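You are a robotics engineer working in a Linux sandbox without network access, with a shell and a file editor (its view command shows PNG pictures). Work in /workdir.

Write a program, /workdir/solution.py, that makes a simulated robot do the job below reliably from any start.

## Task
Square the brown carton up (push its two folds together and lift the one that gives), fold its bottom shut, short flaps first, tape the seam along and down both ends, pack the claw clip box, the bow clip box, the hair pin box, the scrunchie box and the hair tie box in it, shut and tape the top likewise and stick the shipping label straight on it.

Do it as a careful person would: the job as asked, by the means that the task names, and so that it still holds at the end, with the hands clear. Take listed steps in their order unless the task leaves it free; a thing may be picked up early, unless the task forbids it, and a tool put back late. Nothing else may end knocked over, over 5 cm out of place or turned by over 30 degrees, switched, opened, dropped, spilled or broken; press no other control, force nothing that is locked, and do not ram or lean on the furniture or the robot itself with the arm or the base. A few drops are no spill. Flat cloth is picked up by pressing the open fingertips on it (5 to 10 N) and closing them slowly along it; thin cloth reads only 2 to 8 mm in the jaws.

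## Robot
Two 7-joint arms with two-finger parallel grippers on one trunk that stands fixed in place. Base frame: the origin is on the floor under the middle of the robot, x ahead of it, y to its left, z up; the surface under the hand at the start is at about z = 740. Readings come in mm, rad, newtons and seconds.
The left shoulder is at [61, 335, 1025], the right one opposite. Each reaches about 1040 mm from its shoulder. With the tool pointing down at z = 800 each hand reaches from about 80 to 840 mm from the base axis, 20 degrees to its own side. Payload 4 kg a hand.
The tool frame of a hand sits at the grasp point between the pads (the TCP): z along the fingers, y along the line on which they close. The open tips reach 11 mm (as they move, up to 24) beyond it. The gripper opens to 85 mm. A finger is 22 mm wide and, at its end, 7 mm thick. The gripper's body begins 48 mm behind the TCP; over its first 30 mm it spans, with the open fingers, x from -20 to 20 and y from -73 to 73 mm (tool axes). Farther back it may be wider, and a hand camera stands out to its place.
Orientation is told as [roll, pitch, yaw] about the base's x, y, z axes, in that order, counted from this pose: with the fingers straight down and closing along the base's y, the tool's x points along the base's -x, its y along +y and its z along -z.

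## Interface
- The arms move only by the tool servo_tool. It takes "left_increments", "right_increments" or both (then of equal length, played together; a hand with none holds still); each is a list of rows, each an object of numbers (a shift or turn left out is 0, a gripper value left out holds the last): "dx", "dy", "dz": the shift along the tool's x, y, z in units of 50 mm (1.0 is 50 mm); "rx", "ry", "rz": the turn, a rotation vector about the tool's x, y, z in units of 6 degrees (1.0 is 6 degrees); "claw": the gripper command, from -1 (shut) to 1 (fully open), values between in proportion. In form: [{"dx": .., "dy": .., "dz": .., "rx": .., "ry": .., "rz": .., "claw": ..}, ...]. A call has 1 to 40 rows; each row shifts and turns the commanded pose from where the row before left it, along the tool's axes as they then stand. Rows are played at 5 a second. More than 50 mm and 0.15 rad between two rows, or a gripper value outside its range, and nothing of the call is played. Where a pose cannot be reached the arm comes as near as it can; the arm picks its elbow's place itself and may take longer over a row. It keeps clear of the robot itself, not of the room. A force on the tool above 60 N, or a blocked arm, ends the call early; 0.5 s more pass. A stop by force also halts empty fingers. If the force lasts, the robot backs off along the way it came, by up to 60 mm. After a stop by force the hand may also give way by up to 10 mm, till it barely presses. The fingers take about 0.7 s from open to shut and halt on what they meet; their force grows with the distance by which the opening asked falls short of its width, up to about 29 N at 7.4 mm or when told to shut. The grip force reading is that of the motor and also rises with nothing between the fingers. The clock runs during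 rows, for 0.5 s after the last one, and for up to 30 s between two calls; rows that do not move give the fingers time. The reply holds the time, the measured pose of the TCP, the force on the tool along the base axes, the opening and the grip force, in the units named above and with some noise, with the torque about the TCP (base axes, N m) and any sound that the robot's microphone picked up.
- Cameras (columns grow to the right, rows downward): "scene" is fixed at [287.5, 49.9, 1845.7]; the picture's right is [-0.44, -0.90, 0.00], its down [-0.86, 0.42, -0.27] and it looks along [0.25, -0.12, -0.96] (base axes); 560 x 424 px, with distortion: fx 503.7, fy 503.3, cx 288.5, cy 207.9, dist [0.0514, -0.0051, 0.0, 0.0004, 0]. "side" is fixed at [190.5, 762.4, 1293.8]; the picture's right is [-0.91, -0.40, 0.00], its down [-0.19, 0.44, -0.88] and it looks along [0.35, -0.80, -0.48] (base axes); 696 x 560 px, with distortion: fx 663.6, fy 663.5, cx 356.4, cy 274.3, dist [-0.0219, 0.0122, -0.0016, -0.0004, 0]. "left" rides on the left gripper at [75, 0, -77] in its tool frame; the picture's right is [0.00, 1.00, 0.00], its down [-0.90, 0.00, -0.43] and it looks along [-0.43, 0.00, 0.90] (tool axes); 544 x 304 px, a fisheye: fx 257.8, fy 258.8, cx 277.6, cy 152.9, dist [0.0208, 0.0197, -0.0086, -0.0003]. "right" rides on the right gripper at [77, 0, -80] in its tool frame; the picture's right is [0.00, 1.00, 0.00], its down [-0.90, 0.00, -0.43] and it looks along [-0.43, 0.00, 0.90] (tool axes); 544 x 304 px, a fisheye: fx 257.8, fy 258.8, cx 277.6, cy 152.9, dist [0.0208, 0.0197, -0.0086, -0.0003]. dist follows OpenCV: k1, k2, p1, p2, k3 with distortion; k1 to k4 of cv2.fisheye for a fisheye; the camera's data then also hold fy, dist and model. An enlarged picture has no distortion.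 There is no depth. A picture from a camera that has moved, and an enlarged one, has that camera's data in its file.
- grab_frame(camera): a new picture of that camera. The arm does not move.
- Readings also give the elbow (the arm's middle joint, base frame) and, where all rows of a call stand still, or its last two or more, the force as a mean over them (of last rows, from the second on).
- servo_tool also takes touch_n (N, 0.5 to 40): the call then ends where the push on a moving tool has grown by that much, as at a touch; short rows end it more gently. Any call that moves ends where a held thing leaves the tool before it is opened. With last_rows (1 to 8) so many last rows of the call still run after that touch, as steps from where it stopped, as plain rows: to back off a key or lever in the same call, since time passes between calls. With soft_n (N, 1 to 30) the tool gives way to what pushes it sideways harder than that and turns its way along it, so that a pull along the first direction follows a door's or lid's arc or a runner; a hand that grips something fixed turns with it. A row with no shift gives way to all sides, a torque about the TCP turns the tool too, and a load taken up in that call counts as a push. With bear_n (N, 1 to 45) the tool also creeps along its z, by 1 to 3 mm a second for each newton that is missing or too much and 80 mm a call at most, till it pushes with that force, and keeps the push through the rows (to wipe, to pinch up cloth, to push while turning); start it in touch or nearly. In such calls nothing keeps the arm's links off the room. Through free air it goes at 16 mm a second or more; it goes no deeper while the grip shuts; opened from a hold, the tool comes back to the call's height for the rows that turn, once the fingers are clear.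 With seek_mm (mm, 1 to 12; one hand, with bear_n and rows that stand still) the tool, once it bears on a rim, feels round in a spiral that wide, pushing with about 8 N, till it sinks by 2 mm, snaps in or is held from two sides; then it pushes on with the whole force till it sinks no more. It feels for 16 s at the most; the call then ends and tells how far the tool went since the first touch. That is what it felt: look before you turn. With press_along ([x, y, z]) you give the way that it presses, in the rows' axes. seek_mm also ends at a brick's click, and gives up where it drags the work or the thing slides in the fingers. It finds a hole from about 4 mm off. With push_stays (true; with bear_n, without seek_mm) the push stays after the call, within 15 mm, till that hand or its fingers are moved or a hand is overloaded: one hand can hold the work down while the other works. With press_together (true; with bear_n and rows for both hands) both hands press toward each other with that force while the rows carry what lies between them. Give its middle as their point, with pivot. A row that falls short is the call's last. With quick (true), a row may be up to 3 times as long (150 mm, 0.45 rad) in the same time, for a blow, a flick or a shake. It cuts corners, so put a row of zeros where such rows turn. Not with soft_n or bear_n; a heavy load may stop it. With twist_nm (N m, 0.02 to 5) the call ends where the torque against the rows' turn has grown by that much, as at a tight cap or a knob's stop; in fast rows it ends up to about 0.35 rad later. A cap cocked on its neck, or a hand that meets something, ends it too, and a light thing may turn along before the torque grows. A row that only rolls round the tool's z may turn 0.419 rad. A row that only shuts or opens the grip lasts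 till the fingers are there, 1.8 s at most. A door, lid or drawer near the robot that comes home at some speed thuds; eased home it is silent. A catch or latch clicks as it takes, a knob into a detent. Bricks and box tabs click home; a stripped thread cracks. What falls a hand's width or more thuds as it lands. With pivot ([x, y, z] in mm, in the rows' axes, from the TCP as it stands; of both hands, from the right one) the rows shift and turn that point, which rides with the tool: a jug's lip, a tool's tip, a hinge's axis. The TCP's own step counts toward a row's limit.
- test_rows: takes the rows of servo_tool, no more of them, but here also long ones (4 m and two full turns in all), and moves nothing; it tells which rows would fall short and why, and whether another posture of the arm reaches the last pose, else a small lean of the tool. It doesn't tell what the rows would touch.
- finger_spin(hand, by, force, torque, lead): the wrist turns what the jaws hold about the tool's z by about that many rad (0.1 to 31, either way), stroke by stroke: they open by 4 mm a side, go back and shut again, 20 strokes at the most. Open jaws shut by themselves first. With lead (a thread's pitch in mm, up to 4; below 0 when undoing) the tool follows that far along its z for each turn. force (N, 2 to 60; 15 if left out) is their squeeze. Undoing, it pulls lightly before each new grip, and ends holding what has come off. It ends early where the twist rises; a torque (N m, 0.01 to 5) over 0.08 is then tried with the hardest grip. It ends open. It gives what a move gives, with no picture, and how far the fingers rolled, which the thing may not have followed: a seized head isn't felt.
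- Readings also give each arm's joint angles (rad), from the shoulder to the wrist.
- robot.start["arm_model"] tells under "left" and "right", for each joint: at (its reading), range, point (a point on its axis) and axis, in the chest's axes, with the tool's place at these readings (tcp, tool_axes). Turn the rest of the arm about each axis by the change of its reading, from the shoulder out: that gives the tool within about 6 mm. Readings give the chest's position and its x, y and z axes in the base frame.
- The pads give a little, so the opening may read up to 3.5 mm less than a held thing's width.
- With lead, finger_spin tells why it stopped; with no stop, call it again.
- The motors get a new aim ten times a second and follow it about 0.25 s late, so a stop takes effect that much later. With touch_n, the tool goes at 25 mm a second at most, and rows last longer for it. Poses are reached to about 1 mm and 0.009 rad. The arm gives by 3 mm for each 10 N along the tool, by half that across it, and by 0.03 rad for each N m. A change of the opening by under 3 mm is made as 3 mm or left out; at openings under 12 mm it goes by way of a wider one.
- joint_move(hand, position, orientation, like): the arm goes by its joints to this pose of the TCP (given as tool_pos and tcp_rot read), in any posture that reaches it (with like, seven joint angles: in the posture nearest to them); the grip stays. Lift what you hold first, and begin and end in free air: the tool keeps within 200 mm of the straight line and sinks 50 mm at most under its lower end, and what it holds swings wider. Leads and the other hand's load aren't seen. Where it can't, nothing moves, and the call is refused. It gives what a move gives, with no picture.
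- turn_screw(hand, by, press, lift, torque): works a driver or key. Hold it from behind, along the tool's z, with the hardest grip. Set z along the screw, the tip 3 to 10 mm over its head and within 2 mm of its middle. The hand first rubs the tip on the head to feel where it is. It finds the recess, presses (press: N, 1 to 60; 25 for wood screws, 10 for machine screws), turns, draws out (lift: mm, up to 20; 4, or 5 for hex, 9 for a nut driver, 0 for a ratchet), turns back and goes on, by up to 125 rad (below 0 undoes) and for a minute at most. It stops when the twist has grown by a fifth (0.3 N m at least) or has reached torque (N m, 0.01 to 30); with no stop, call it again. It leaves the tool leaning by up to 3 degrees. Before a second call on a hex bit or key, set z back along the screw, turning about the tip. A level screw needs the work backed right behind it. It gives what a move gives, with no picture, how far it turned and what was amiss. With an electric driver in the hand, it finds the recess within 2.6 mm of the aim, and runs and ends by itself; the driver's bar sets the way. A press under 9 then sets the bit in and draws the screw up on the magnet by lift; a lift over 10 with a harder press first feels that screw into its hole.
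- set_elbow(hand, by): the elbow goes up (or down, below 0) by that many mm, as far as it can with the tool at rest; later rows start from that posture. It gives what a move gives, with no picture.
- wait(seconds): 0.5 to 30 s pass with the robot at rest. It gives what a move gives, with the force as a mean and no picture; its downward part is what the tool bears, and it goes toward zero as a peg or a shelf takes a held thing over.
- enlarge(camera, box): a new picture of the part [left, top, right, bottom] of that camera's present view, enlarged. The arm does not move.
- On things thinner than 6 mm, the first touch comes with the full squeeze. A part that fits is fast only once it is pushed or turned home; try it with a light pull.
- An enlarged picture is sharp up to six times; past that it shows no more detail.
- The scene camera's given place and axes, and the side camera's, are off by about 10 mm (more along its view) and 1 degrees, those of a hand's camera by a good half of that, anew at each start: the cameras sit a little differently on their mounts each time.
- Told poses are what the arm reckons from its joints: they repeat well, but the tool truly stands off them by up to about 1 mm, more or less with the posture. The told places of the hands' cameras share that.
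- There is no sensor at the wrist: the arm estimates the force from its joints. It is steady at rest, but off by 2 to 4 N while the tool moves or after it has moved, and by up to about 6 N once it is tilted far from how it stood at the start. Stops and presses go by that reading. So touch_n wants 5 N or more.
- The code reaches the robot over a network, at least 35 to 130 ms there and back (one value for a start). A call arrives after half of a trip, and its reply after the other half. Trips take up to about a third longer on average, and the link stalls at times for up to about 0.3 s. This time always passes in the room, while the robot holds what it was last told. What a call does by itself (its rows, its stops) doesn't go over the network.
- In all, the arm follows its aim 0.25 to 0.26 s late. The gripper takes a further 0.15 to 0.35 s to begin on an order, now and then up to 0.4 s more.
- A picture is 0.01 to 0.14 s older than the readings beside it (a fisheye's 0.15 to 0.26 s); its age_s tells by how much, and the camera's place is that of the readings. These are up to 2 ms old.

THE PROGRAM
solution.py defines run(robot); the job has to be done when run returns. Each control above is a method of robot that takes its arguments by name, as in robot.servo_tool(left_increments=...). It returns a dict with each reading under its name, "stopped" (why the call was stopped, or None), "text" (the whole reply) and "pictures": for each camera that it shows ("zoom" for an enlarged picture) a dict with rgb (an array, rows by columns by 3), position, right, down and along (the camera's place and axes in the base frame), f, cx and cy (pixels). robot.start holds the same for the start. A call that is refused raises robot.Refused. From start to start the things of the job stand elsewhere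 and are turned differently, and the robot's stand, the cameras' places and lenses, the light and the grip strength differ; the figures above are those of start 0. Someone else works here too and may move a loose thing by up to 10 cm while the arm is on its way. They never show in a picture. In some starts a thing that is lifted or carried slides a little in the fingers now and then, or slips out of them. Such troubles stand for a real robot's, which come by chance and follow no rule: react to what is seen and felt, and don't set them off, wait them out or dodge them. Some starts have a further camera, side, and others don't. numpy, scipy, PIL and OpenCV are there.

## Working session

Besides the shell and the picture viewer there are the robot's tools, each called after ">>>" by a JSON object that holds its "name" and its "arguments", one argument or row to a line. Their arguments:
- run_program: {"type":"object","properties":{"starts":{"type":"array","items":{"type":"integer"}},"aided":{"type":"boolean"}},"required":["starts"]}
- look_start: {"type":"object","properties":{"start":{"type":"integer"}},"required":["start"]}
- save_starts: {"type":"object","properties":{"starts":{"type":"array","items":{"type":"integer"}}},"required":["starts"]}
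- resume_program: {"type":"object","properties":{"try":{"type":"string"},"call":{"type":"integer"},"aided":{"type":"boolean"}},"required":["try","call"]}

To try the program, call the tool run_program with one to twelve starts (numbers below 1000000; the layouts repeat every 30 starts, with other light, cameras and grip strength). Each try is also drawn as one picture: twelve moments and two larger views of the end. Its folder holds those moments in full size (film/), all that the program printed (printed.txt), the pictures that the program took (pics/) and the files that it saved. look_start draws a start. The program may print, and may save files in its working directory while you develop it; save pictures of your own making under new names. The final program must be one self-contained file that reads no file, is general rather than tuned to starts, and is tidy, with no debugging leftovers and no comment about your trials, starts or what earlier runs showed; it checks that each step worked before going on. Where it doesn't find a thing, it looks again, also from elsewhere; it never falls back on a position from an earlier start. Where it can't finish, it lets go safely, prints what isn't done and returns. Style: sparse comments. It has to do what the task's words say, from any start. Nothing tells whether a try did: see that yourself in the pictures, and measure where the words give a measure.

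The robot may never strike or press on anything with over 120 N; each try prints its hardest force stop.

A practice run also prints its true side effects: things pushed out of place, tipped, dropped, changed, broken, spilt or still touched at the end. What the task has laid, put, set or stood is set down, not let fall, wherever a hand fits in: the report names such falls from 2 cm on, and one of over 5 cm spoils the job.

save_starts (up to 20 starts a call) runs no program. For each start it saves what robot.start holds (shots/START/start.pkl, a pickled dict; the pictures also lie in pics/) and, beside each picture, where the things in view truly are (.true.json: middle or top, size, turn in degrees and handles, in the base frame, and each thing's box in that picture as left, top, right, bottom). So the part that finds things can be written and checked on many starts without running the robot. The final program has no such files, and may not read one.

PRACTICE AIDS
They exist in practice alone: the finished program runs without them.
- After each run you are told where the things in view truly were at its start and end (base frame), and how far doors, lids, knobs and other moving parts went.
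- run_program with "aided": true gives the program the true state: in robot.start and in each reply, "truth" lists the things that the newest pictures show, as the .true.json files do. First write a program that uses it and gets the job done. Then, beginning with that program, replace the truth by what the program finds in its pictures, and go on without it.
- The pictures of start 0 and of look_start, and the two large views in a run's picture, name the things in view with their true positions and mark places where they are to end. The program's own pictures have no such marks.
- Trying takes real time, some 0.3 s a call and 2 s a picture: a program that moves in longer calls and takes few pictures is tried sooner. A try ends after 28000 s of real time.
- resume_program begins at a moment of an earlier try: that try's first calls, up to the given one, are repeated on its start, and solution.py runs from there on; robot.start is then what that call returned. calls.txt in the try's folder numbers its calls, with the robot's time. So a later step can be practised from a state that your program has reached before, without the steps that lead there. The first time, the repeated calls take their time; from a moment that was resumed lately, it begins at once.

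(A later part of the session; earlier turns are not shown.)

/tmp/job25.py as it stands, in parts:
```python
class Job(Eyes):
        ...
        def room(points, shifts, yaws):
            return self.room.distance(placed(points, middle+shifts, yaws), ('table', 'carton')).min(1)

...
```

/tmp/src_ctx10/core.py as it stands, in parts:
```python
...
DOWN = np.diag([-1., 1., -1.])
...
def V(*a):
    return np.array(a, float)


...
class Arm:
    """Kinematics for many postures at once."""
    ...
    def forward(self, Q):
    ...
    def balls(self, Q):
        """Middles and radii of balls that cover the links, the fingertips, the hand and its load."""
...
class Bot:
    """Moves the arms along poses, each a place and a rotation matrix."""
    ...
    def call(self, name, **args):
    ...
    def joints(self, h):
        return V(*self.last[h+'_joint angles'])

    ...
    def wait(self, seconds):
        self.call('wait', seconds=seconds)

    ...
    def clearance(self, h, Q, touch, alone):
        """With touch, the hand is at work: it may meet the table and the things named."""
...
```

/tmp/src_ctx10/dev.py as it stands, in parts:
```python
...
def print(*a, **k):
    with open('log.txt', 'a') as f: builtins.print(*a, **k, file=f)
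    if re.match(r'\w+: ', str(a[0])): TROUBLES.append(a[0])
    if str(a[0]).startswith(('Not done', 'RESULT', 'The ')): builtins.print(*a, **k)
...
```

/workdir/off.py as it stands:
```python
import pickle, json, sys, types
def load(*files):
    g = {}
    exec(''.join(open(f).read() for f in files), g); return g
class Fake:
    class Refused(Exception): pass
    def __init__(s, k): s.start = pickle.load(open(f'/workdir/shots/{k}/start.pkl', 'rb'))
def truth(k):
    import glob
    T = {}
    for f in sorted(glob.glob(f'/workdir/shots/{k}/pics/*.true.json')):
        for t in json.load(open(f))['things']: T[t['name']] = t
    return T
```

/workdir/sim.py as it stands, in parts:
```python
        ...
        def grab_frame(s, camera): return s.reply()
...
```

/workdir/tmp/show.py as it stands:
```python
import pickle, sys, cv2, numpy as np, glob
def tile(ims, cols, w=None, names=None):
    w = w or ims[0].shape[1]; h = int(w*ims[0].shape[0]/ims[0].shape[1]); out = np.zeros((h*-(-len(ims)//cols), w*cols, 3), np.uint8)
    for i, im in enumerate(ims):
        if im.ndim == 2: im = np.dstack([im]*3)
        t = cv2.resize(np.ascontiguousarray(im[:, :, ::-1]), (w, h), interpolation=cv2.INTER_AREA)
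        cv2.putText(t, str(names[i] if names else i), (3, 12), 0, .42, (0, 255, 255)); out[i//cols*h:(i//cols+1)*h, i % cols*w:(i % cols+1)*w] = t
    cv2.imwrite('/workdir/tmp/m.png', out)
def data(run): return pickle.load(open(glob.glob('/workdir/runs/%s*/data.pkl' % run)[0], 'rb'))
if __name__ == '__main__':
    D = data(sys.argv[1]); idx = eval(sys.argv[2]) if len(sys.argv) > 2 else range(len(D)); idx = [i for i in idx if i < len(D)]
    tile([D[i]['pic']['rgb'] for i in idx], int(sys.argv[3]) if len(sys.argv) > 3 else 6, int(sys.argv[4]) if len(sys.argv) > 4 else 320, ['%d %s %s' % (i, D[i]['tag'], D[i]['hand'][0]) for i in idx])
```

```bash
cd /workdir; grep -v '^      go\|REFUSED\|set_elbow' runs/066_start82/log.txt | cut -c1-170 | awk 'NR<=26 || /^#7/ {p=1} NR==27 {p=0} /^#8/ {p=0} /^#12/ {p=1} p' | head -75
```

```text
#0 find the things t=0
    survey @0+12 edge 297 wall -692 mounts [array([ 1.9, -5.4,  1.3, -0.1, -0.5, -0.5]), array([-3.4, -0.1, 10.7, -0.6,  0.7, -0.2])] [97,98]
survey t=89 l[-1,0,-1] r[1,0,0] bw=178 lw=2
#1 square the carton up t=89
    see_carton @12 roll 0 [526,-97] yaw -88 shear 1 flaps [0,0,-4,0] [98]
    confirm carton [1,-1,0] 0.98
    see_carton @14 roll 0 [470,-57] yaw -90 shear 1 flaps [1,0,-3,0] [98]
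    confirm carton [1,0,0] 0.96
    STOP stopped in row 5 (left hand): the force on the tool changed by as much as was as t=152 [-1.5, -1.3, 0.1] [0.1, 0.5, -0.5]
push_folds t=152 l[-2,-1,0] r[0,0,0] bw=178 lw=2 rw=2 | c[471,17,742] y-91 t0
square_up t=152 l[-2,-1,0] r[0,0,0] bw=178 lw=2 rw=2 | c[471,17,742] y-91 t0
square_up: a finger met something beside the fold
    see_carton @17 roll 0 [470,-58] yaw -91 shear 2 flaps [1,0,-3,1] [98]
    confirm carton [1,0,0] 0.97
    STOP stopped in row 5 (left hand): the force on the tool changed by as much as was as t=190 [-1.3, -0.6, 0.3] [-1.0, -0.8, 0.0]
push_folds t=190 l[-1,-1,0] r[-1,-1,0] bw=178 lw=2 rw=2 | c[471,17,742] y-91 t0
square_up t=190 l[-1,-1,0] r[-1,-1,0] bw=178 lw=2 rw=2 | c[471,17,742] y-91 t0
square_up: a finger met something beside the fold
    see_carton @20 roll 0 [470,-57] yaw -90 shear 2 flaps [1,0,-4,1] [98]
    confirm carton [1,0,0] 0.97
    STOP stopped in row 5 (left hand): the force on the tool changed by as much as was as t=229 [-1.9, -1.0, 0.9] [-0.4, 0.6, 0.6]
push_folds t=229 l[-2,-1,1] r[0,1,1] bw=178 lw=2 rw=2 | c[471,17,742] y-91 t0
square_up t=229 l[-2,-1,1] r[0,1,1] bw=178 lw=2 rw=2 | c[471,17,742] y-91 t0
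square_up: a finger met something beside the fold
    see_carton @23 roll 0 [469,-58] yaw -90 shear 1 flaps [1,0,-4,-1] [98]
    confirm carton [1,0,0] 0.98
#7 spread the top flaps t=857
    see_carton @63 roll 270 [481,-80] yaw -90 shear 88 flaps [2,2,1,2] err [0,0] -0.3 true 88 [2,2,1,1] [97]
    confirm carton [-1,0,0] 0.95
turn_carton t=895 l[-2,-1,0] r[-2,0,1] btf=1 lbf=90 ltf=2 lw=88 rbf=93 rtf=2 rw=88 | c[538,-131,787] y-132 t90
    see_carton @66 roll 270 [480,-79] yaw -132 shear 88 flaps [2,2,1,2] err [0,1] -0.0 true 88 [2,2,1,1] [97]
    confirm carton [0,-1,0] 0.93
    see_carton @69 roll 270 [470,-71] yaw -131 shear 89 flaps [1,2,-32,-25] err [0,0] 0.6 true 88 [2,2,-32,-25] [96]
spread_long_flaps t=936 l[-1,1,0] r[-1,1,-1] btf=-25 bw=92 ftf=-32 ltf=2 lw=88 rbf=93 rtf=2 rw=88 | c[529,-121,787] y-132 t90
#12 pack the hair tie box t=1149
    see_carton @90 roll 270 [470,-71] yaw -132 shear 89 flaps [2,2,-33,-24] err [0,0] 0.2 true 88 [2,2,-32,-25] [96]
    see_box @91 [542,-458,758] up [0,0,10] err [2,0,0] 0 tilt 0 [98]
    confirm hair tie box [0,2,0] 0.98
    confirm carton [0,1,0] 0.94
    see_carton @94 roll 270 [470,-71] yaw -132 shear 89 flaps [2,1,-33,-24] err [0,0] 0.1 true 88 [2,2,-32,-25] [94]
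pack t=1194 l[-1,0,0] r[-1,-1,0] bbf=90 btf=-25 bw=92 ftf=-32 ltf=2 lw=88 rtf=2 rw=88 | c[529,-121,787] y-132 t90
#13 fold the short top flaps t=1194
    see_carton @95 roll 270 [470,-71] yaw -132 shear 88 flaps [2,2,-33,-24] err [-1,0] 0.4 true 88 [2,2,-32,-25] [95]
    confirm carton [1,0,0] 0.94
    see_carton @98 roll 270 [466,-67] yaw -132 shear 88 flaps [90,90,-42,-18] err [-4,5] 0.1 true 88 [92,92,-32,-25] [96]
fold_short_flaps t=1253 l[-1,-1,-1] r[0,0,1] bbf=90 btf=-25 bw=92 ftf=-32 ltf=92 lw=88 rtf=92 rw=88 | c[529,-122,787] y-132 t90
#14 fold the long top flaps t=1253
    see_carton @99 roll 270 [465,-67] yaw -132 shear 88 flaps [90,90,-44,-17] err [-5,5] 0.1 true 88 [92,92,-32,-25] [96]
    confirm carton [0,0,0] 0.91
    see_carton @102+2 roll 270 [513,-110] yaw -131 shear 88 flaps [29,18,-42,-17] err [-1,1] 0.8 true 88 [91,92,-40,-18] [93,93]
fold_long_flaps t=1321 l[-1,-1,0] r[1,0,0] btf=-18 bw=92 ftf=-40 ltf=91 lw=88 rbf=90 rtf=92 rw=88 | c[572,-160,787] y-132 t90
fold_long_flaps: a long flap does not stay folded
    see_carton @104 roll 270 [515,-111] yaw -131 shear 88 flaps [30,21,-36,-20] err [2,0] 0.9 true 88 [91,92,-40,-18] [91]
    confirm carton [-3,1,0] 0.88
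turn_carton t=1360 l[-2,0,0] r[-1,-1,1] btf=-18 ftf=-40 lbf=90 ltf=91 lw=88 rbf=90 rtf=92 rw=88 | c[537,-129,787] y-133 t90
    see_carton @107 roll 270 [476,-74] yaw -133 shear 88 flaps [30,21,-50,-14] err [-4,4] -0.2 true 88 [91,92,-40,-18] [94]
    confirm carton [0,0,0] 0.90
    see_carton @110+2 roll 270 [521,-117] yaw -133 shear 88 flaps [29,17,-47,-16] err [-1,2] 0.0 true 88 [91,92,-44,-18] [93,93]
fold_long_flaps t=1424 l[-2,0,0] r[-1,0,1] btf=-18 bw=92 ftf=-44 ltf=91 lw=88 rbf=90 rtf=92 rw=88 | c[579,-170,787] y-133 t90
fold_long_flaps: a long flap does not stay folded
    see_carton @112 roll 270 [522,-117] yaw -133 shear 88 flaps [29,21,-44,-17] err [0,1] -0.1 true 88 [91,92,-44,-18] [89]
    confirm carton [-1,0,0] 0.89
turn_carton t=1463 l[-2,0,-2] r[-1,-1,1] btf=-18 ftf=-44 lbf=90 ltf=91 lw=88 rbf=90 rtf=92 rw=88 | c[538,-130,787] y-133 t90
    see_carton @115 roll 270 [477,-76] yaw -133 shear 88 flaps [29,20,-53,-14] err [-3,3] 0.0 true 88 [91,92,-44,-18] [93]
    confirm carton [-3,3,0] 0.87
    see_carton @118+2 roll 270 [523,-119] yaw -133 shear 88 flaps [30,15,-48,-18] err [0,1] 0.6 true 88 [91,92,-47,-18] [94,93]
fold_long_flaps t=1539 l[-1,0,1] r[-1,0,1] btf=-18 bw=92 ftf=-47 ltf=91 lw=88 rbf=90 rtf=92 rw=88 | c[580,-172,787] y-134 t90
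fold_long_flaps: a long flap does not stay folded
    see_carton @120 roll 270 [523,-118] yaw -134 shear 88 flaps [30,19,-49,-17] err [0,2] 0.5 true 88 [91,92,-47,-18] [88]
    confirm carton [-1,-1,0] 0.89
turn_carton t=1578 l[-2,-1,0] r[-2,-1,1] btf=-18 ftf=-47 lbf=90 ltf=91 lw=88 rbf=90 rtf=92 rw=88 | c[539,-131,787] y-133 t90
    see_carton @123 roll 270 [479,-77] yaw -133 shear 88 flaps [30,19,-57,-15] err [-2,4] -0.0 true 88 [91,92,-47,-18] [94]
    confirm carton [-3,2,0] 0.85
    see_carton @126+2 roll 270 [527,-125] yaw -133 shear 88 flaps [29,19,-45,-21] err [3,-1] 0.6 true 88 [91,92,-50,-18] [88,93]
fold_long_flaps t=1646 l[-1,0,1] r[-1,0,1] btf=-18 bw=92 ftf=-50 ltf=91 lw=88 rbf=90 rtf=92 rw=88 | c[581,-176,787] y-134 t90
```

```bash
cd /workdir; grep -v '^      go\|REFUSED\|set_elbow' runs/066_start82/log.txt | cut -c1-170 | sed -n '27,36p'; grep -m2 see_gun runs/066_start82/log.txt; python3 - <<'E'
import pickle,glob,numpy as np
S=pickle.loads(pickle.load(open('/workdir/runs/066_start82/states.pkl','rb'))[1][1])
print({k:(v[0].round(),v[2].round()) for k,v in S['room']['boxes'].items()}, S['room']['wall'])
D=pickle.load(open('/workdir/runs/066_start82/data.pkl','rb'))
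for i in (12,15,17,20,23,26,27):
    g=D[i]['truth'].get('blue tape gun'); print(i, D[i]['tag'], D[i]['hand'], g['centre'], g['yaw'], g['tilt'], 'blue tape gun' in D[i]['seen'], D[i]['pose'][0].round())
E
python3 tmp/show.py 066_start82 "[15,17,21,24]" 2 480
```

```text
push_folds t=286 l[-1,-1,1] r[0,1,0] bw=145 lw=35 rw=35 | c[469,-97,742] y-90 t0
    see_carton @26 roll 0 [469,-159] yaw -90 shear 35 flaps [1,0,3,1] err [0,0] -0.4 true 35 [0,0,0,0] [97]
set_creases t=347 l[0,-2,1] r[0,1,-1] bw=92 lw=88 rw=88 | c[470,-97,742] y-91 t0
    see_carton @27 roll 0 [470,-100] yaw -91 shear 88 flaps [1,0,3,4] [92]
square_up t=351 l[-1,0,0] r[0,1,0] bw=92 lw=88 rw=88
#2 turn it bottom up t=351
    see_carton @28 roll 0 [470,-100] yaw -91 shear 87 flaps [0,0,4,5] [92]
    confirm carton [-1,-1,0] 0.94
turn_carton t=390 l[-2,-1,0] r[-2,-1,2] lw=90 rw=90 | c[404,-90,861] y-90 t90
    see_carton @31 roll 90 [481,-89] yaw -89 shear 89 flaps [1,0,1,0] err [0,1] 0.7 true 90 [0,0,0,0] [97]
    see_gun @44 [422,201,769] up [0,0,10] err [-2,1,0] 0.3 tilt 0 [97]
    see_gun @49 [418,200,769] up [0,0,10] err [-2,2,0] 0.5 tilt 0 [98]
{'pole': (array([-35.,   0., 740.]), array([  40.,   40., 1200.])), 'leaflet': (array([845., -32., 840.]), array([212.,  60., 160.])), 'tray': (array([ 479., -402.,  740.]), array([109., 106.,  38.])), 'feeder': (array([625., 347., 740.]), array([ 55.,  50., 106.])), 'gun handle': (array([434., 163., 769.]), array([75., 13., 17.])), 'gun roll': (array([552., 188., 769.]), array([52., 52., 29.])), 'gun roller': (array([631., 140., 769.]), array([39., 24., 29.]))} -692.0
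12 see_carton left [515.0, 177.0, 769.0] -1.0 0 False [ 495.  -63. 1036.]
15 confirm_carton left [515.0, 177.0, 769.0] -1.0 0 True [472. 142. 895.]
17 see_carton left [517.0, 189.0, 769.0] -8.0 0 False [ 440.  -23. 1038.]
20 see_carton left [518.0, 193.0, 769.0] -9.0 0 False [ 440.  -22. 1037.]
23 see_carton left [519.0, 197.0, 769.0] -10.0 0 False [ 406.  -57. 1037.]
26 see_carton left [519.0, 199.0, 769.0] -11.0 0 False [ 336. -119. 1032.]
27 see_carton left [519.0, 199.0, 769.0] -11.0 0 False [ 366.  -99. 1050.]
```

View /workdir/tmp/m.png

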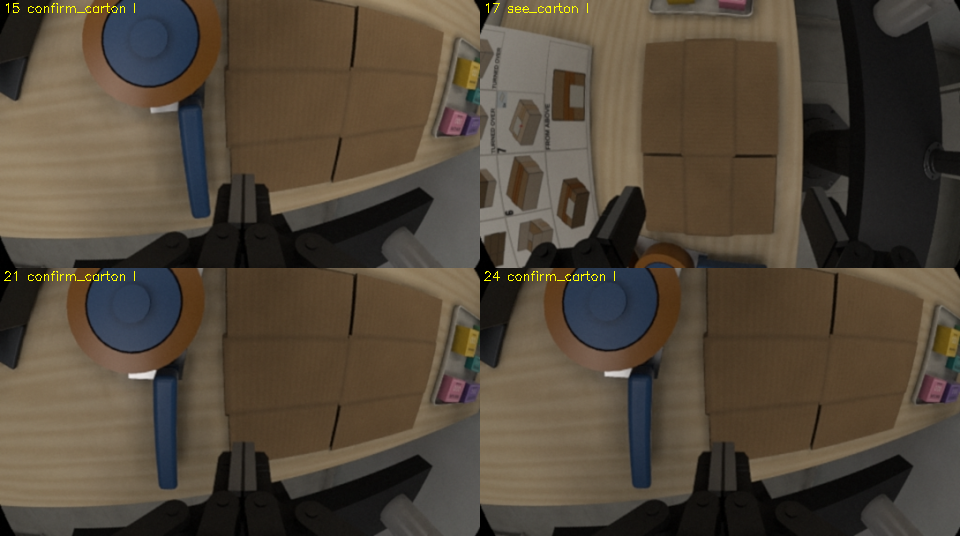

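```bash
cd /workdir; f() { grep -v '^      go\|set_elbow' runs/066_start$1/log.txt | cut -c1-${4:-175} | grep -m${5:-1} -B$3 -A1 "$2"; echo ---; }; f 80 'no clear way' 7 230; f 80 'is not where it was' 7; f 78 'no room' 12;  f 78 'turn_to: ' 6 230; f 81 'survey: ' 3; f 83 'pack: stopped' 6; f 86 'out of reach' 6 200; f 87 'survey: ' 2
```

```text
    REFUSED joint_move left it found no way there; nothing moved [ 403.  192. 1223.] [-0.7  1.1 -2.8  1.9 -1.8 -1.8 -0.9] from [ 604.  360. 1042.] [-2.  -0.5 -2.   2.1 -1.3 -0.3 -0.3]
    REFUSED joint_move left it found no way there; nothing moved [ 403.  192. 1223.] [-0.9  1.  -2.7  1.9  1.2  1.5  2.3] from [ 604.  360. 1042.] [-2.  -0.5 -2.   2.1 -1.3 -0.3 -0.3]
    REFUSED joint_move left it found no way there; nothing moved [ 403.  192. 1223.] [-0.7  1.1 -2.8  1.9  1.3  1.8  2.2] from [ 604.  360. 1042.] [-2.  -0.5 -2.   2.1 -1.3 -0.3 -0.3]
    REFUSED joint_move left it found no way there; nothing moved [ 403.  192. 1223.] [ 1.  -0.6  0.5  2.  -3.  -0.8  0.2] from [ 604.  360. 1042.] [-2.  -0.5 -2.   2.1 -1.3 -0.3 -0.3]
    REFUSED joint_move left it found no way there; nothing moved [ 403.  192. 1223.] [ 1.  -0.6  0.5  2.  -3.  -0.8  0.2] from [ 604.  360. 1042.] [-2.  -0.5 -2.   2.1 -1.3 -0.3 -0.3]
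    REFUSED joint_move left it found no way there; nothing moved [ 403.  192. 1223.] [-0.1 -0.4  0.   2.  -0.8  1.  -2. ] from [ 604.  360. 1042.] [-2.  -0.5 -2.   2.1 -1.3 -0.3 -0.3]
run_tape t=499 l[2,0,-2] r[0,0,0] bbf=51 bw=93 fbf=50 lw=87 rbf=92 | c[467,-38,861] y-131 t90
tape_seam: the left arm has no clear way
put_gun_back t=521 l[1,1,0] r[-2,0,-1] bbf=51 fbf=50 lbf=92 lw=87 | c[467,-38,861] y-131 t90
---
    REFUSED joint_move left it found no way there; nothing moved [ 370.   22. 1149.] [ 1.3 -0.3  0.3  2.1 -2.4 -0.5 -0.9] from [576. 164. 963.] [ 0.5  0.4  0.1  1.7  0.1  0.7 
    REFUSED joint_move left it found no way there; nothing moved [ 370.   22. 1149.] [ 1.3 -0.3  0.3  2.1 -2.4 -0.5 -0.9] from [576. 164. 963.] [ 0.5  0.4  0.1  1.7  0.1  0.7 
    REFUSED joint_move left it found no way there; nothing moved [ 370.   22. 1149.] [ 1.3 -0.3  0.2  2.1 -2.4 -0.5 -0.8] from [576. 164. 963.] [ 0.5  0.4  0.1  1.7  0.1  0.7 
    see_grip @104 39.3 [-191.    30.     9.7] gap 22.1 true 38.4 192.0 9.2 []
    confirm carton [-16,17,0] 0.97
hold_seam t=1395 l[0,1,-3] r[-1,0,0] btf=46 bw=92 ftf=46 lbf=90 ltf=93 lw=88 rtf=89 | c[571,-109,787] y-117 t90
run_tape t=1395 l[0,1,-3] r[-1,0,0] btf=46 bw=92 ftf=46 lbf=90 ltf=93 lw=88 rtf=89 | c[571,-109,787] y-117 t90
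tape_seam: the carton is not where it was
    REFUSED joint_move left it found no way there; nothing moved [573. 164. 962.] [-2.3 -0.5 -2.3  1.7 -0.4  0.8  0.1] from [ 337. -145. 1148.] [1.4 0.1 0.1 1.8 0.9 0.6 1.9]
---
#1 square the carton up t=81
    see_carton @12 roll 0 [572,22] yaw -127 shear 2 flaps [-2,0,-1,0] err [2,1] -0.2 true 2 [0,0,0,0] [98]
    confirm carton [-1,-2,0] 0.95
    see_carton @14 roll 0 [500,-26] yaw -102 shear 2 flaps [-1,0,-3,2] err [1,1] 0.3 true 2 [0,0,0,0] [98]
    confirm carton [-1,-1,0] 0.98
    see_carton @16 roll 0 [496,-32] yaw -97 shear 2 flaps [0,0,-3,1] err [1,1] -0.1 true 2 [0,0,0,0] [98]
    confirm carton [-1,-1,0] 0.98
    see_carton @18 roll 0 [496,-33] yaw -97 shear 2 flaps [0,0,-2,1] err [1,1] 0.2 true 2 [0,0,0,0] [98]
    confirm carton [-1,-2,0] 0.98
    see_carton @20 roll 0 [495,-34] yaw -96 shear 2 flaps [1,0,-3,1] err [1,1] -0.1 true 2 [0,0,0,0] [98]
push_folds t=197 l[0,-2,4] r[-2,-2,0] bw=178 lw=2 | c[502,40,742] y-96 t0
square_up t=197 l[0,-2,4] r[-2,-2,0] bw=178 lw=2 | c[502,40,742] y-96 t0
square_up: no room beside the folds
    see_carton @21 roll 0 [495,-34] yaw -96 shear 2 flaps [1,0,-4,2] err [1,1] -0.1 true 2 [0,0,0,0] [98]
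---
#2 turn it bottom up t=337
    see_carton @28 roll 0 [502,20] yaw -98 shear 87 flaps [0,0,9,3] err [-1,1] -0.5 true 88 [0,0,0,0] [94]
    confirm carton [1,-1,0] 0.95
turn_carton t=377 l[-1,-3,3] r[-1,-1,-2] lw=90 rw=90 | c[422,-30,861] y-91 t90
    OTHER POSTURE right [-0.8  0.7 -0.8  1.7  2.  -1.1 -1.6] [-1.   0.4 -1.3  1.5  0.4  1.6 -0.3]
    STOP stopped (right hand): the arm was blocked; the commanded pose is now the measure t=383 [-0.5, -3.0, 3.7] [-0.4, 0.9, -1.6]
turn_to: stopped (right hand): the arm was blocked; the commanded pose is now the measured one
    see_carton @31 roll 90 [499,-29] yaw -90 shear 90 flaps [0,0,1,0] err [0,2] 0.6 true 90 [0,0,0,0] [96]
---
#0 find the things t=0
    STOP stopped in row 12 (right hand): the arm was blocked (upper arm on something outs t=81 [-2.1, 0.4, 0.9] [-0.7, 5.2, 0.6]
survey t=81 l[-2,0,1] r[-1,5,1] bw=178 lw=2 | c[444,-20,742] y-58 t0
survey: stopped in row 12 (right hand): the arm was blocked (upper arm on something outside); the commanded pose is now the measured one
    survey @10+12 edge 198 wall -593 mounts [array([ 2.2,  5.8, 12.5, -0.2, -0.6,  0.3]), array([ 0. , -4.5, -9.4, -0.2, -0.4,  0.3])] [96,95]
---
    see_carton @80 roll 270 [455,-116] yaw -120 shear 89 flaps [1,1,-32,-20] err [-1,0] -0.4 true 89 [1,1,-30,-22] [93]
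pack t=1031 l[-1,-1,0] r[1,0,-1] bbf=90 btf=-22 bw=91 ftf=-30 ltf=1 lw=89 rw=89 | c[523,-153,787] y-120 t90
#12 pack the hair tie box t=1031
    see_carton @81 roll 270 [456,-116] yaw -120 shear 89 flaps [2,1,-31,-21] err [0,0] -0.5 true 89 [1,1,-30,-22] [94]
    STOP stopped in row 15 (right hand): the arm was blocked (upper arm on something outs t=1040 [-0.1, -2.0, 1.0] [-1.4, 0.1, -1.8]
pack t=1040 l[0,-2,1] r[-1,0,-2] fbf=90 ftf=-30 ltf=1 rbf=90 rw=89 | c[523,-153,787] y-120 t90
pack: stopped in row 15 (right hand): the arm was blocked (upper arm on something outside); the commanded pose is now the measured one
    see_carton @82 roll 270 [455,-116] yaw -120 shear 89 flaps [2,1,-32,-21] err [-1,0] -0.4 true 89 [1,1,-30,-22] [94]
---
    REFUSED joint_move left it found no way there; nothing moved [ 359.  -14. 1223.] [-0.5  0.4 -2.2  1.8 -1.9 -1.2 -1.3] from [ 699.  158. 1587.] [ 0.7  0.1  0.5  1.2 -0.7  0.  -0.2]
    see_grip @40 44.5 [-191.3   30.     3.7] gap 22.1 true 43.7 191.0 3.2 []
    confirm carton [-1,1,0] 0.96
hold_seam t=517 l[0,0,-2] r[-1,0,11] bbf=90 bw=92 fbf=90 lbf=96 lw=88 rbf=90 | c[430,-90,861] y-123 t90
    see_grip @42 44.4 [-191.2   30.     4.2] gap 22.1 true 43.7 191.0 3.4 []
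run_tape t=543 l[1,-1,4] r[-1,1,16] bbf=90 bw=92 fbf=90 lbf=96 lw=88 rbf=90 rw=88 | c[431,-89,861] y-123 t90
tape_seam: left hand out of reach, approached as far as the arm can: row 24 (row 24: joint 3, 5 at its end (1 is at the shoulder); short by 6.0 mm and 0.017 rad)
    REFUSED joint_move left it found no way there; nothing moved [478. 185. 962.] [ 0.6  0.2  0.2  2.   0.2  0.6 -0.6] from [ 448.  -89. 1161.] [-2.1 -0.1 -2.9  1.7 -3.  -0.5 -0.4]
---
#0 find the things t=0
survey t=81 l[0,1,0] r[2,0,1] bw=178 lw=2 | c[395,-72,742] y-80 t0
survey: the gun is not plainly seen
    survey @12+12 edge 195 wall -746 mounts [array([ 1.1, -1. ,  3.9, -0.2,  0.6, -0.3]), array([ 3.6, -7.4, -7.2, -0.4,  0.4,  0.3])] [95,98]
---
```

```bash
cd /workdir; awk '$2>70 && $2<83' runs/066_start81/calls.txt | tr '\n' ';'; echo; awk '$2>1031 && $2<1042' runs/066_start83/calls.txt | tr '\n' ';'; echo; awk '$2>372 && $2<385' runs/066_start78/calls.txt | tr '\n' ';'; grep -h 'survey @' runs/066_start83/log.txt runs/066_start78/log.txt | cut -c1-50; python3 - <<'E'
from off import *
import numpy as np
G=load('src/core.py'); globals().update(G)
A=pickle.load(open('/workdir/tmp/layouts.pkl','rb'))
print([ (k, A[k]['edges']) for k in (18,21,23)])
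arm=Arm(Fake(18).start,'right')
print(arm.balls(V(-0.8,0.7,-0.8,1.7,2.,-1.1,-1.6)[None])[0][0].round())
print(arm.low.round(2), arm.high.round(2))
E
cat > solution.py <<'E'
def run(robot):
    r = robot.start
    print(r['text'])
    for c in ('scene', 'side'):
        try: robot.grab_frame(camera=c)
        except robot.Refused as e: print(e)
E
```

```text
36 71.0 s wait;37 71.0 s grab_frame;38 72.1 s servo_tool;39 74.0 s servo_tool;40 75.1 s wait;41 75.2 s grab_frame;42 76.4 s servo_tool;43 81.2 s servo_tool;44 82.8 s wait;
473 1032.5 s servo_tool;474 1033.5 s servo_tool;475 1034.6 s wait;476 1034.7 s grab_frame;477 1039.7 s servo_tool;478 1041.3 s wait;
179 372.4 s servo_tool;180 374.0 s servo_tool;181 375.1 s servo_tool;182 377.2 s servo_tool;183 378.3 s servo_tool;184 382.6 s joint_move;185 384.2 s wait;    survey @0+12 edge 297 wall -692 mounts [array(
    survey @0+12 edge 348 wall -593 mounts [array(
[(18, (np.float64(340.0), np.float64(-612.0), np.float64(640.0))), (21, (np.float64(216.0), np.float64(-596.0), np.float64(416.0))), (23, (np.float64(296.0), np.float64(-760.0), np.float64(556.0)))]
[[ 167. -450. 1220.]
 [ 241. -527. 1349.]
 [ 328. -507. 1293.]
 [ 414. -486. 1237.]
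 [ 500. -466. 1181.]
 [ 522. -386. 1170.]
 [ 544. -306. 1159.]
 [ 580. -170. 1140.]
 [ 547. -273. 1146.]
 [ 596. -244. 1125.]
 [ 531. -220. 1173.]
 [ 603. -271. 1222.]
 [ 573. -323. 1208.]]
[-3.05 -2.2  -3.05  0.03 -3.05 -2.04 -3.05] [3.05 2.2  3.05 2.53 3.05 2.04 3.05]
```

>>> {"name": "resume_program", "arguments": {
  "try": "066_start81",
  "call": 43
}}

```text
start 81: the program ran to its end; ended at 81 s after 2 calls; force stops 0; side effects: none; picture: runs/068_start81/film.png
truly, at the start (base frame, mm): brown carton middle [444.0, -20.0, 742.0], turned -58.0 degrees; claw clip box middle [395.0, -479.0, 761.0], turned 140.0 degrees; brown carton inside top [411.0, -42.0, 818.0], turned -58.0 degrees; bow clip box middle [324.0, -412.0, 757.0], turned 135.0 degrees; hair pin box middle [444.0, -432.0, 754.0], turned 136.0 degrees; scrunchie box middle [389.0, -331.0, 761.0], turned 142.0 degrees; hair tie box middle [485.0, -383.0, 758.0], turned 139.0 degrees; shipping label middle [451.0, 472.0, 815.0], turned -84.0 degrees; white order tray middle [404.0, -398.0, 747.0], turned 138.0 degrees; carton leaflet middle [742.0, 70.0, 873.0], turned -82.0 degrees; brown carton left top flap middle [496.0, 48.0, 748.0], turned to 0.0 degrees (shut 90.0, open 0.0); brown carton front top flap middle [515.0, 24.0, 742.0], turned to 0.0 degrees (shut 90.0, open 0.0); brown carton left wall middle [428.0, 5.0, 748.0], turned to 2.0 degrees (shut 90.0, open 0.0); brown carton back top flap middle [595.0, -102.0, 751.0], turned to 0.0 degrees (shut 90.0, open 0.0); brown carton right bottom flap middle [473.0, -215.0, 744.0], turned to -0.0 degrees (shut 90.0, open 0.0); brown carton back wall middle [524.0, -147.0, 751.0], turned to 178.0 degrees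 (shut 90.0, open 0.0)
truly, at the end (base frame, mm): brown carton middle [444.0, -20.0, 742.0], turned -58.0 degrees; claw clip box middle [395.0, -479.0, 761.0], turned 140.0 degrees; brown carton inside top [411.0, -42.0, 818.0], turned -58.0 degrees; bow clip box middle [324.0, -412.0, 757.0], turned 135.0 degrees; hair pin box middle [444.0, -432.0, 754.0], turned 136.0 degrees; scrunchie box middle [389.0, -331.0, 761.0], turned 142.0 degrees; hair tie box middle [485.0, -383.0, 758.0], turned 139.0 degrees; shipping label middle [451.0, 472.0, 815.0], turned -84.0 degrees; brown carton back bottom flap middle [454.0, -192.0, 751.0], turned to 0.0 degrees (shut 90.0, open 0.0); brown carton back wall middle [524.0, -147.0, 751.0], turned to 178.0 degrees (shut 90.0, open 0.0); brown carton back top flap middle [595.0, -102.0, 751.0], turned to 0.0 degrees (shut 90.0, open 0.0); brown carton front bottom flap middle [373.0, -65.0, 742.0], turned to 0.0 degrees (shut 90.0, open 0.0); brown carton left bottom flap middle [361.0, -38.0, 748.0], turned to 0.0 degrees (shut 90.0, open 0.0); brown carton left wall middle [428.0, 5.0, 748.0], turned to 2.0 degrees (shut 90.0, open 0.0); brown carton front top flap middle [515.0, 24.0, 742.0], turned to 0.0 degrees (shut 90.0, open 0.0); brown carton left top flap middle [496.0, 48.0, 748.0], turned to 0.0 degrees (shut 90.0, open 0.0)
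truly, parts that move: brown carton left top flap turns from 90 (shut) to 0 (open) degrees: 0 at the start, 0 to 0 on the way, 0 at the end; brown carton front top flap turns from 90 (shut) to 0 (open) degrees: 0 at the start, 0 to 0 on the way, 0 at the end; brown carton left wall turns from 90 (shut) to 0 (open) degrees: 2 at the start, 2 to 2 on the way, 2 at the end; brown carton back top flap turns from 90 (shut) to 0 (open) degrees: 0 at the start, 0 to 0 on the way, 0 at the end; brown carton right bottom flap turns from 90 (shut) to 0 (open) degrees: -0 at the start, -0 to -0 on the way, -0 at the end; brown carton back wall turns from 90 (shut) to 0 (open) degrees: 178 at the start, 178 to 178 on the way, 178 at the end; brown carton left bottom flap turns from 90 (shut) to 0 (open) degrees: 0 at the start, 0 to 0 on the way, 0 at the end; brown carton back bottom flap turns from 90 (shut) to 0 (open) degrees: 0 at the start, 0 to 0 on the way, 0 at the end
t: 81.2
left_tool_pos: [431.5, 329.4, 1111.2]
left_tcp_rot: [-0.002, -0.003, -3.142]
left_wrist_force: [-2.1, 0.4, 0.9]
left_ft_torque: [0.1, -0.22, -0.1]
left_finger_gap: 85.2
left_grip_force: 0.0
left_joint angles: [-0.866, 0.323, -1.196, 1.471, 0.3, 1.552, -0.318]
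left_elbow: [136.2, 432.9, 1426.0]
right_tool_pos: [485.2, -164.7, 940.1]
right_tcp_rot: [-0.021, 0.621, -1.751]
right_wrist_force: [-0.7, 5.2, 0.6]
right_ft_torque: [-0.45, 0.11, -0.04]
right_finger_gap: 85.2
right_grip_force: 0.0
right_joint angles: [-0.761, 0.73, -1.147, 1.887, 0.11, 0.672, 1.134]
right_elbow: [254.0, -527.1, 1341.9]
right joints allow a turn about the tool's z of: [5.061, -2.967]
the right upper arm leant on something, up to 61 N
chest position: [0.0, 0.1, 1024.8]
chest axes: [[1.0, 0.0, 0.0], [0.0, 1.0, 0.0], [0.0, 0.0, 1.0]]
hardest press of base, trunk or arm so far: 61 N
stops so far: 1
stopped in row 12 (right hand): the arm was blocked (upper arm on something outside); the commanded pose is now the measured one
```

```bash
cd /workdir; grep -v '^      go\|set_elbow\|REFUSED' runs/066_start80/log.txt | cut -c1-150 | awk '/^#15/ {p=1} /^#16/ {p=0} p' | head -44; grep -c REFUSED runs/066_*/log.txt | tr '\n' ' '
```

```text
#15 tape the top t=1344
    see_carton @101 roll 270 [519,-95] yaw -128 shear 88 flaps [90,90,47,46] err [2,1] -0.1 true 88 [93,89,46,46] [97]
    see_gun @102 [526,164,769] up [0,0,10] err [0,1,0] 0.2 tilt 0 [99]
    confirm tape gun [0,0,0] 0.96
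take_gun t=1374 l[1,2,-6] r[-1,0,-1] btf=46 bw=92 ftf=46 lbf=90 ltf=93 lw=88 | c[580,-141,787] y-128 t90
    see_grip @104 39.3 [-191.    30.     9.7] gap 22.1 true 38.4 192.0 9.2 []
    confirm carton [-16,17,0] 0.97
hold_seam t=1395 l[0,1,-3] r[-1,0,0] btf=46 bw=92 ftf=46 lbf=90 ltf=93 lw=88 rtf=89 | c[571,-109,787] y-117 t90
run_tape t=1395 l[0,1,-3] r[-1,0,0] btf=46 bw=92 ftf=46 lbf=90 ltf=93 lw=88 rtf=89 | c[571,-109,787] y-117 t90
tape_seam: the carton is not where it was
put_gun_back t=1432 l[0,0,0] r[-1,0,0] btf=46 bw=92 ftf=46 lbf=90 ltf=93 lw=88 | c[571,-109,787] y-117 t90
    see_carton @106 roll 270 [502,-76] yaw -117 shear 88 flaps [90,90,47,46] err [1,1] 0.2 true 88 [93,89,46,46] [97]
    confirm carton [0,-1,0] 0.93
turn_carton t=1466 l[0,2,0] r[0,0,-1] btf=46 ftf=46 lbf=90 ltf=93 lw=88 rbf=90 rtf=89 rw=88 | c[581,-145,787] y-129 t90
    see_carton @109 roll 270 [521,-98] yaw -129 shear 88 flaps [90,90,47,46] err [2,1] 0.1 true 88 [93,89,46,46] [98]
    see_gun @110 [523,165,769] up [0,0,10] err [0,1,0] 0.9 tilt 0 [99]
    confirm tape gun [0,1,0] 0.96
take_gun t=1501 l[0,0,-5] r[-2,0,0] btf=46 bw=92 ftf=46 lbf=90 ltf=93 lw=88 | c[581,-145,787] y-129 t90
    see_grip @112 38.0 [-190.1   30.     5.4] gap 22.1 true 38.2 190.4 3.9 []
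    confirm carton [-70,11,0] 0.59
hold_seam t=1524 l[1,1,-3] r[-2,1,0] btf=42 fbf=90 ftf=46 lbf=90 ltf=93 lw=88 rtf=89 | c[515,-61,787] y-82 t90
run_tape t=1524 l[1,1,-3] r[-2,1,0] btf=42 fbf=90 ftf=46 lbf=90 ltf=93 lw=88 rtf=89 | c[515,-61,787] y-82 t90
tape_seam: the carton is not where it was
put_gun_back t=1560 l[0,2,0] r[-1,1,-1] btf=42 fbf=90 ftf=46 lbf=90 ltf=93 lw=88 | c[515,-61,787] y-82 t90
    see_carton @114+2 roll 270 [441,-73] yaw -82 shear 88 flaps [90,90,46,43] err [2,1] -0.4 true 88 [93,89,46,42] [86,98]
    confirm carton [-1,-1,0] 0.95
turn_carton t=1602 l[-1,1,0] r[0,0,1] btf=42 ftf=46 lbf=90 ltf=93 lw=88 rbf=90 rtf=89 rw=88 | c[581,-144,787] y-129 t90
    see_carton @118 roll 270 [520,-97] yaw -129 shear 88 flaps [90,90,47,41] err [1,1] 0.3 true 88 [93,89,46,42] [97]
    see_gun @119 [526,164,769] up [0,0,10] err [0,1,0] 0.5 tilt 0 [99]
    confirm tape gun [0,1,0] 0.95
take_gun t=1636 l[0,0,-5] r[-1,1,0] btf=42 bw=92 ftf=46 lbf=90 ltf=93 lw=88 | c[581,-144,787] y-129 t90
    see_grip @121 38.1 [-188.5   30.     5.9] gap 22.1 true 38.1 189.2 4.1 []
    confirm carton [-71,30,0] 0.96
hold_seam t=1655 l[0,1,-2] r[-2,0,0] btf=42 fbf=90 ftf=46 lbf=90 ltf=93 lw=88 rtf=89 | c[502,-121,787] y-137 t90
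run_tape t=1655 l[0,1,-2] r[-2,0,0] btf=42 fbf=90 ftf=46 lbf=90 ltf=93 lw=88 rtf=89 | c[502,-121,787] y-137 t90
tape_seam: the carton is not where it was
put_gun_back t=1689 l[-1,0,-2] r[-1,0,0] btf=42 bw=92 ftf=46 lbf=90 ltf=93 lw=88 | c[502,-121,787] y-137 t90
    see_carton @123+2 roll 270 [450,-66] yaw -137 shear 87 flaps [90,90,48,40] err [2,1] 0.1 true 88 [93,89,46,42] [96,97]
    confirm carton [0,1,0] 0.92
turn_carton t=1727 l[-1,1,0] r[0,0,-1] btf=42 ftf=46 lbf=90 ltf=93 lw=88 rbf=90 rtf=89 rw=88 | c[579,-147,787] y-129 t90
    see_carton @127 roll 270 [519,-99] yaw -129 shear 88 flaps [90,90,47,41] err [2,2] 0.3 true 88 [93,89,46,42] [97]
    see_gun @128 [519,161,769] up [0,0,10] err [-2,2,0] 0.5 tilt 0 [99]
    confirm tape gun [1,0,0] 0.95
take_gun t=1762 l[-1,2,-4] r[-1,0,0] btf=42 bw=92 ftf=46 lbf=90 ltf=93 lw=88 | c[579,-147,787] y-129 t90
runs/066_start78/log.txt:15 runs/066_start79/log.txt:63 runs/066_start80/log.txt:250 runs/066_start81/log.txt:18 runs/066_start82/log.txt:37 runs/066_start83/log.txt:47 runs/066_start84/log.txt:48 runs/066_start85/log.txt:16 runs/066_start86/log.txt:59 runs/066_start87/log.txt:6 
```

```bash
cd /workdir; awk '$2>1373 && $2<1396' runs/066_start80/calls.txt | tr '\n' ';'; echo; awk '$2>1500 && $2<1525' runs/066_start80/calls.txt | tr '\n' ';'; echo; awk '$2>1635 && $2<1656' runs/066_start80/calls.txt | tr '\n' ';'; echo;  awk '$2>1761 && $2<1790' runs/066_start80/calls.txt | tr '\n' ';'; echo; python3 - <<'E'
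import pickle,numpy as np
D=pickle.load(open('/workdir/runs/066_start80/data.pkl','rb'))
for i in (103,104,105,111,112,113,120,121,122,129,130,131):
    c=D[i]['truth']['brown carton']; print(i, D[i]['tag'], D[i]['hand'], D[i]['t'], c['centre'], c['yaw'], 'brown carton' in D[i]['seen'], D[i]['pose'][0].round())
E
cat runs/066_*/calls.txt | awk '{if ($4=="joint_move") printf "%d\n", $2-t; t=$2}' | sort -n | uniq -c | tr '\n' ';'
```

```text
618 1374.3 s servo_tool;619 1375.2 s servo_tool;620 1386.1 s joint_move;621 1389.5 s servo_tool;622 1390.6 s wait;623 1390.6 s grab_frame;624 1394.1 s servo_tool;625 1395.2 s wait;626 1395.3 s grab_frame;
676 1500.8 s servo_tool;677 1501.7 s servo_tool;678 1513.8 s joint_move;679 1517.1 s servo_tool;680 1518.2 s wait;681 1518.2 s grab_frame;682 1519.4 s servo_tool;683 1522.5 s servo_tool;684 1523.6 s wait;685 1523.7 s grab_frame;
739 1635.6 s servo_tool;740 1636.5 s servo_tool;741 1646.6 s joint_move;742 1648.2 s servo_tool;743 1649.3 s wait;744 1649.3 s grab_frame;745 1650.5 s servo_tool;746 1653.6 s servo_tool;747 1654.7 s wait;748 1654.8 s grab_frame;
801 1761.7 s servo_tool;802 1762.5 s servo_tool;803 1774.2 s joint_move;804 1778.5 s servo_tool;805 1779.6 s wait;806 1779.7 s grab_frame;807 1781.1 s servo_tool;808 1784.3 s servo_tool;809 1785.3 s wait;810 1785.4 s grab_frame;811 1786.5 s servo_tool;
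103 take_gun left 1360.5 [580.0, -141.0, 787.0] -128.0 True [578. 165. 818.]
104 see_grip left 1390.6 [571.0, -109.0, 787.0] -117.0 True [ 338. -143. 1089.]
105 confirm_carton right 1395.2 [571.0, -109.0, 787.0] -117.0 True [558. -47. 942.]
111 take_gun left 1487.3 [581.0, -145.0, 787.0] -129.0 True [574. 166. 817.]
112 see_grip left 1518.2 [515.0, -61.0, 787.0] -82.0 True [ 338. -144. 1089.]
113 confirm_carton right 1523.6 [515.0, -61.0, 787.0] -82.0 True [559. -51. 937.]
120 take_gun left 1622.3 [581.0, -144.0, 787.0] -129.0 True [579. 163. 818.]
121 see_grip left 1649.3 [502.0, -121.0, 787.0] -137.0 True [ 338. -145. 1089.]
122 confirm_carton right 1654.7 [502.0, -121.0, 787.0] -137.0 True [558. -50. 936.]
129 take_gun left 1748.7 [579.0, -147.0, 787.0] -129.0 True [571. 157. 818.]
130 see_grip left 1779.6 [579.0, -147.0, 787.0] -129.0 True [ 337. -146. 1088.]
131 confirm_carton right 1785.3 [579.0, -147.0, 787.0] -129.0 True [557. -53. 936.]
      1 2;      7 3;     32 4;     36 5;     30 6;     23 7;     27 8;     33 9;     39 10;     25 11;     10 12;      8 13;      2 14;      1 15;      1 16;      2 17;      1 19;
```

```bash
cd /workdir; cat src/core.py > solution.py; cat >> solution.py <<'E'

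def run(robot):
    import pickle
    b = Bot(robot); b.room.wall = -590; rng = np.random.default_rng(1); out = []; h = 'left'; arm = b.arm[h]
    while len(out) < 110:
        here = b.joints(h)
        Q = np.clip(here+rng.normal(0, 1, (400, 7))*V(.7, .4, .8, .4, 1.2, .9, 1.4)*rng.choice([.5, 1, 1.5]), arm.low+.15, arm.high-.15)
        p, R = arm.forward(Q)[:2]
        ok = (b.clearance(h, Q, None, False) > 60) & (p[:, 2] > 1020) & (p[:, 2] < 1500) & (p[:, 0] > 280) & (p[:, 0] < 650) & (p[:, 1] > 0)
        if not ok.any(): continue
        i = ok.argmax(); t = b.last['t']
        try:
            r = b.call('joint_move', hand=h, position=p[i].tolist(), orientation=Rotation.from_matrix(R[i] @ DOWN.T).as_euler('xyz').tolist(), like=Q[i].tolist())
            out.append((here, Q[i], b.joints(h), r['t']-t, r['text']))
        except Failed as e:
            b.wait(.5); out.append((here, Q[i], None, 0, str(e)))
    pickle.dump((out, b.joints('right')), open('jm.pkl', 'wb'))
E
```

```text
(no output)
```

>>> {"name": "resume_program", "arguments": {
  "try": "066_start81",
  "call": 2
}}

```text
start 81: the program ran to its end; ended at 458 s after 121 calls; force stops 0; side effects: none; picture: runs/069_start81/film.png
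truly, at the start (base frame, mm): brown carton middle [444.0, -20.0, 742.0], turned -58.0 degrees; claw clip box middle [395.0, -479.0, 761.0], turned 140.0 degrees; brown carton inside top [411.0, -42.0, 818.0], turned -58.0 degrees; bow clip box middle [324.0, -412.0, 757.0], turned 135.0 degrees; hair pin box middle [444.0, -432.0, 754.0], turned 136.0 degrees; scrunchie box middle [389.0, -331.0, 761.0], turned 142.0 degrees; hair tie box middle [485.0, -383.0, 758.0], turned 139.0 degrees; shipping label middle [451.0, 472.0, 815.0], turned -84.0 degrees; white order tray middle [404.0, -398.0, 747.0], turned 138.0 degrees; carton leaflet middle [742.0, 70.0, 873.0], turned -82.0 degrees; brown carton left top flap middle [496.0, 48.0, 748.0], turned to 0.0 degrees (shut 90.0, open 0.0); brown carton front top flap middle [515.0, 24.0, 742.0], turned to 0.0 degrees (shut 90.0, open 0.0); brown carton left wall middle [428.0, 5.0, 748.0], turned to 2.0 degrees (shut 90.0, open 0.0); brown carton back top flap middle [595.0, -102.0, 751.0], turned to 0.0 degrees (shut 90.0, open 0.0); brown carton right bottom flap middle [473.0, -215.0, 744.0], turned to -0.0 degrees (shut 90.0, open 0.0); brown carton back wall middle [524.0, -147.0, 751.0], turned to 178.0 degrees (shut 90.0, open 0.0)
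truly, at the end (base frame, mm): brown carton middle [444.0, -20.0, 742.0], turned -58.0 degrees; claw clip box middle [395.0, -479.0, 761.0], turned 140.0 degrees; brown carton inside top [411.0, -42.0, 818.0], turned -58.0 degrees; bow clip box middle [324.0, -412.0, 757.0], turned 135.0 degrees; hair pin box middle [444.0, -432.0, 754.0], turned 136.0 degrees; scrunchie box middle [389.0, -331.0, 761.0], turned 142.0 degrees; hair tie box middle [485.0, -383.0, 758.0], turned 139.0 degrees; shipping label middle [451.0, 472.0, 815.0], turned -84.0 degrees; white order tray middle [404.0, -398.0, 747.0], turned 138.0 degrees; brown carton back bottom flap middle [454.0, -192.0, 751.0], turned to 0.0 degrees (shut 90.0, open 0.0); brown carton back wall middle [524.0, -147.0, 751.0], turned to 178.0 degrees (shut 90.0, open 0.0)
truly, parts that move: brown carton left top flap turns from 90 (shut) to 0 (open) degrees: 0 at the start, 0 to 0 on the way, 0 at the end; brown carton front top flap turns from 90 (shut) to 0 (open) degrees: 0 at the start, 0 to 0 on the way, 0 at the end; brown carton left wall turns from 90 (shut) to 0 (open) degrees: 2 at the start, 2 to 2 on the way, 2 at the end; brown carton back top flap turns from 90 (shut) to 0 (open) degrees: 0 at the start, 0 to 0 on the way, 0 at the end; brown carton right bottom flap turns from 90 (shut) to 0 (open) degrees: -0 at the start, -0 to -0 on the way, -0 at the end; brown carton back wall turns from 90 (shut) to 0 (open) degrees: 178 at the start, 178 to 178 on the way, 178 at the end; brown carton left bottom flap turns from 90 (shut) to 0 (open) degrees: 0 at the start, 0 to 0 on the way, 0 at the end; brown carton back bottom flap turns from 90 (shut) to 0 (open) degrees: 0 at the start, 0 to 0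 on the way, 0 at the end
```

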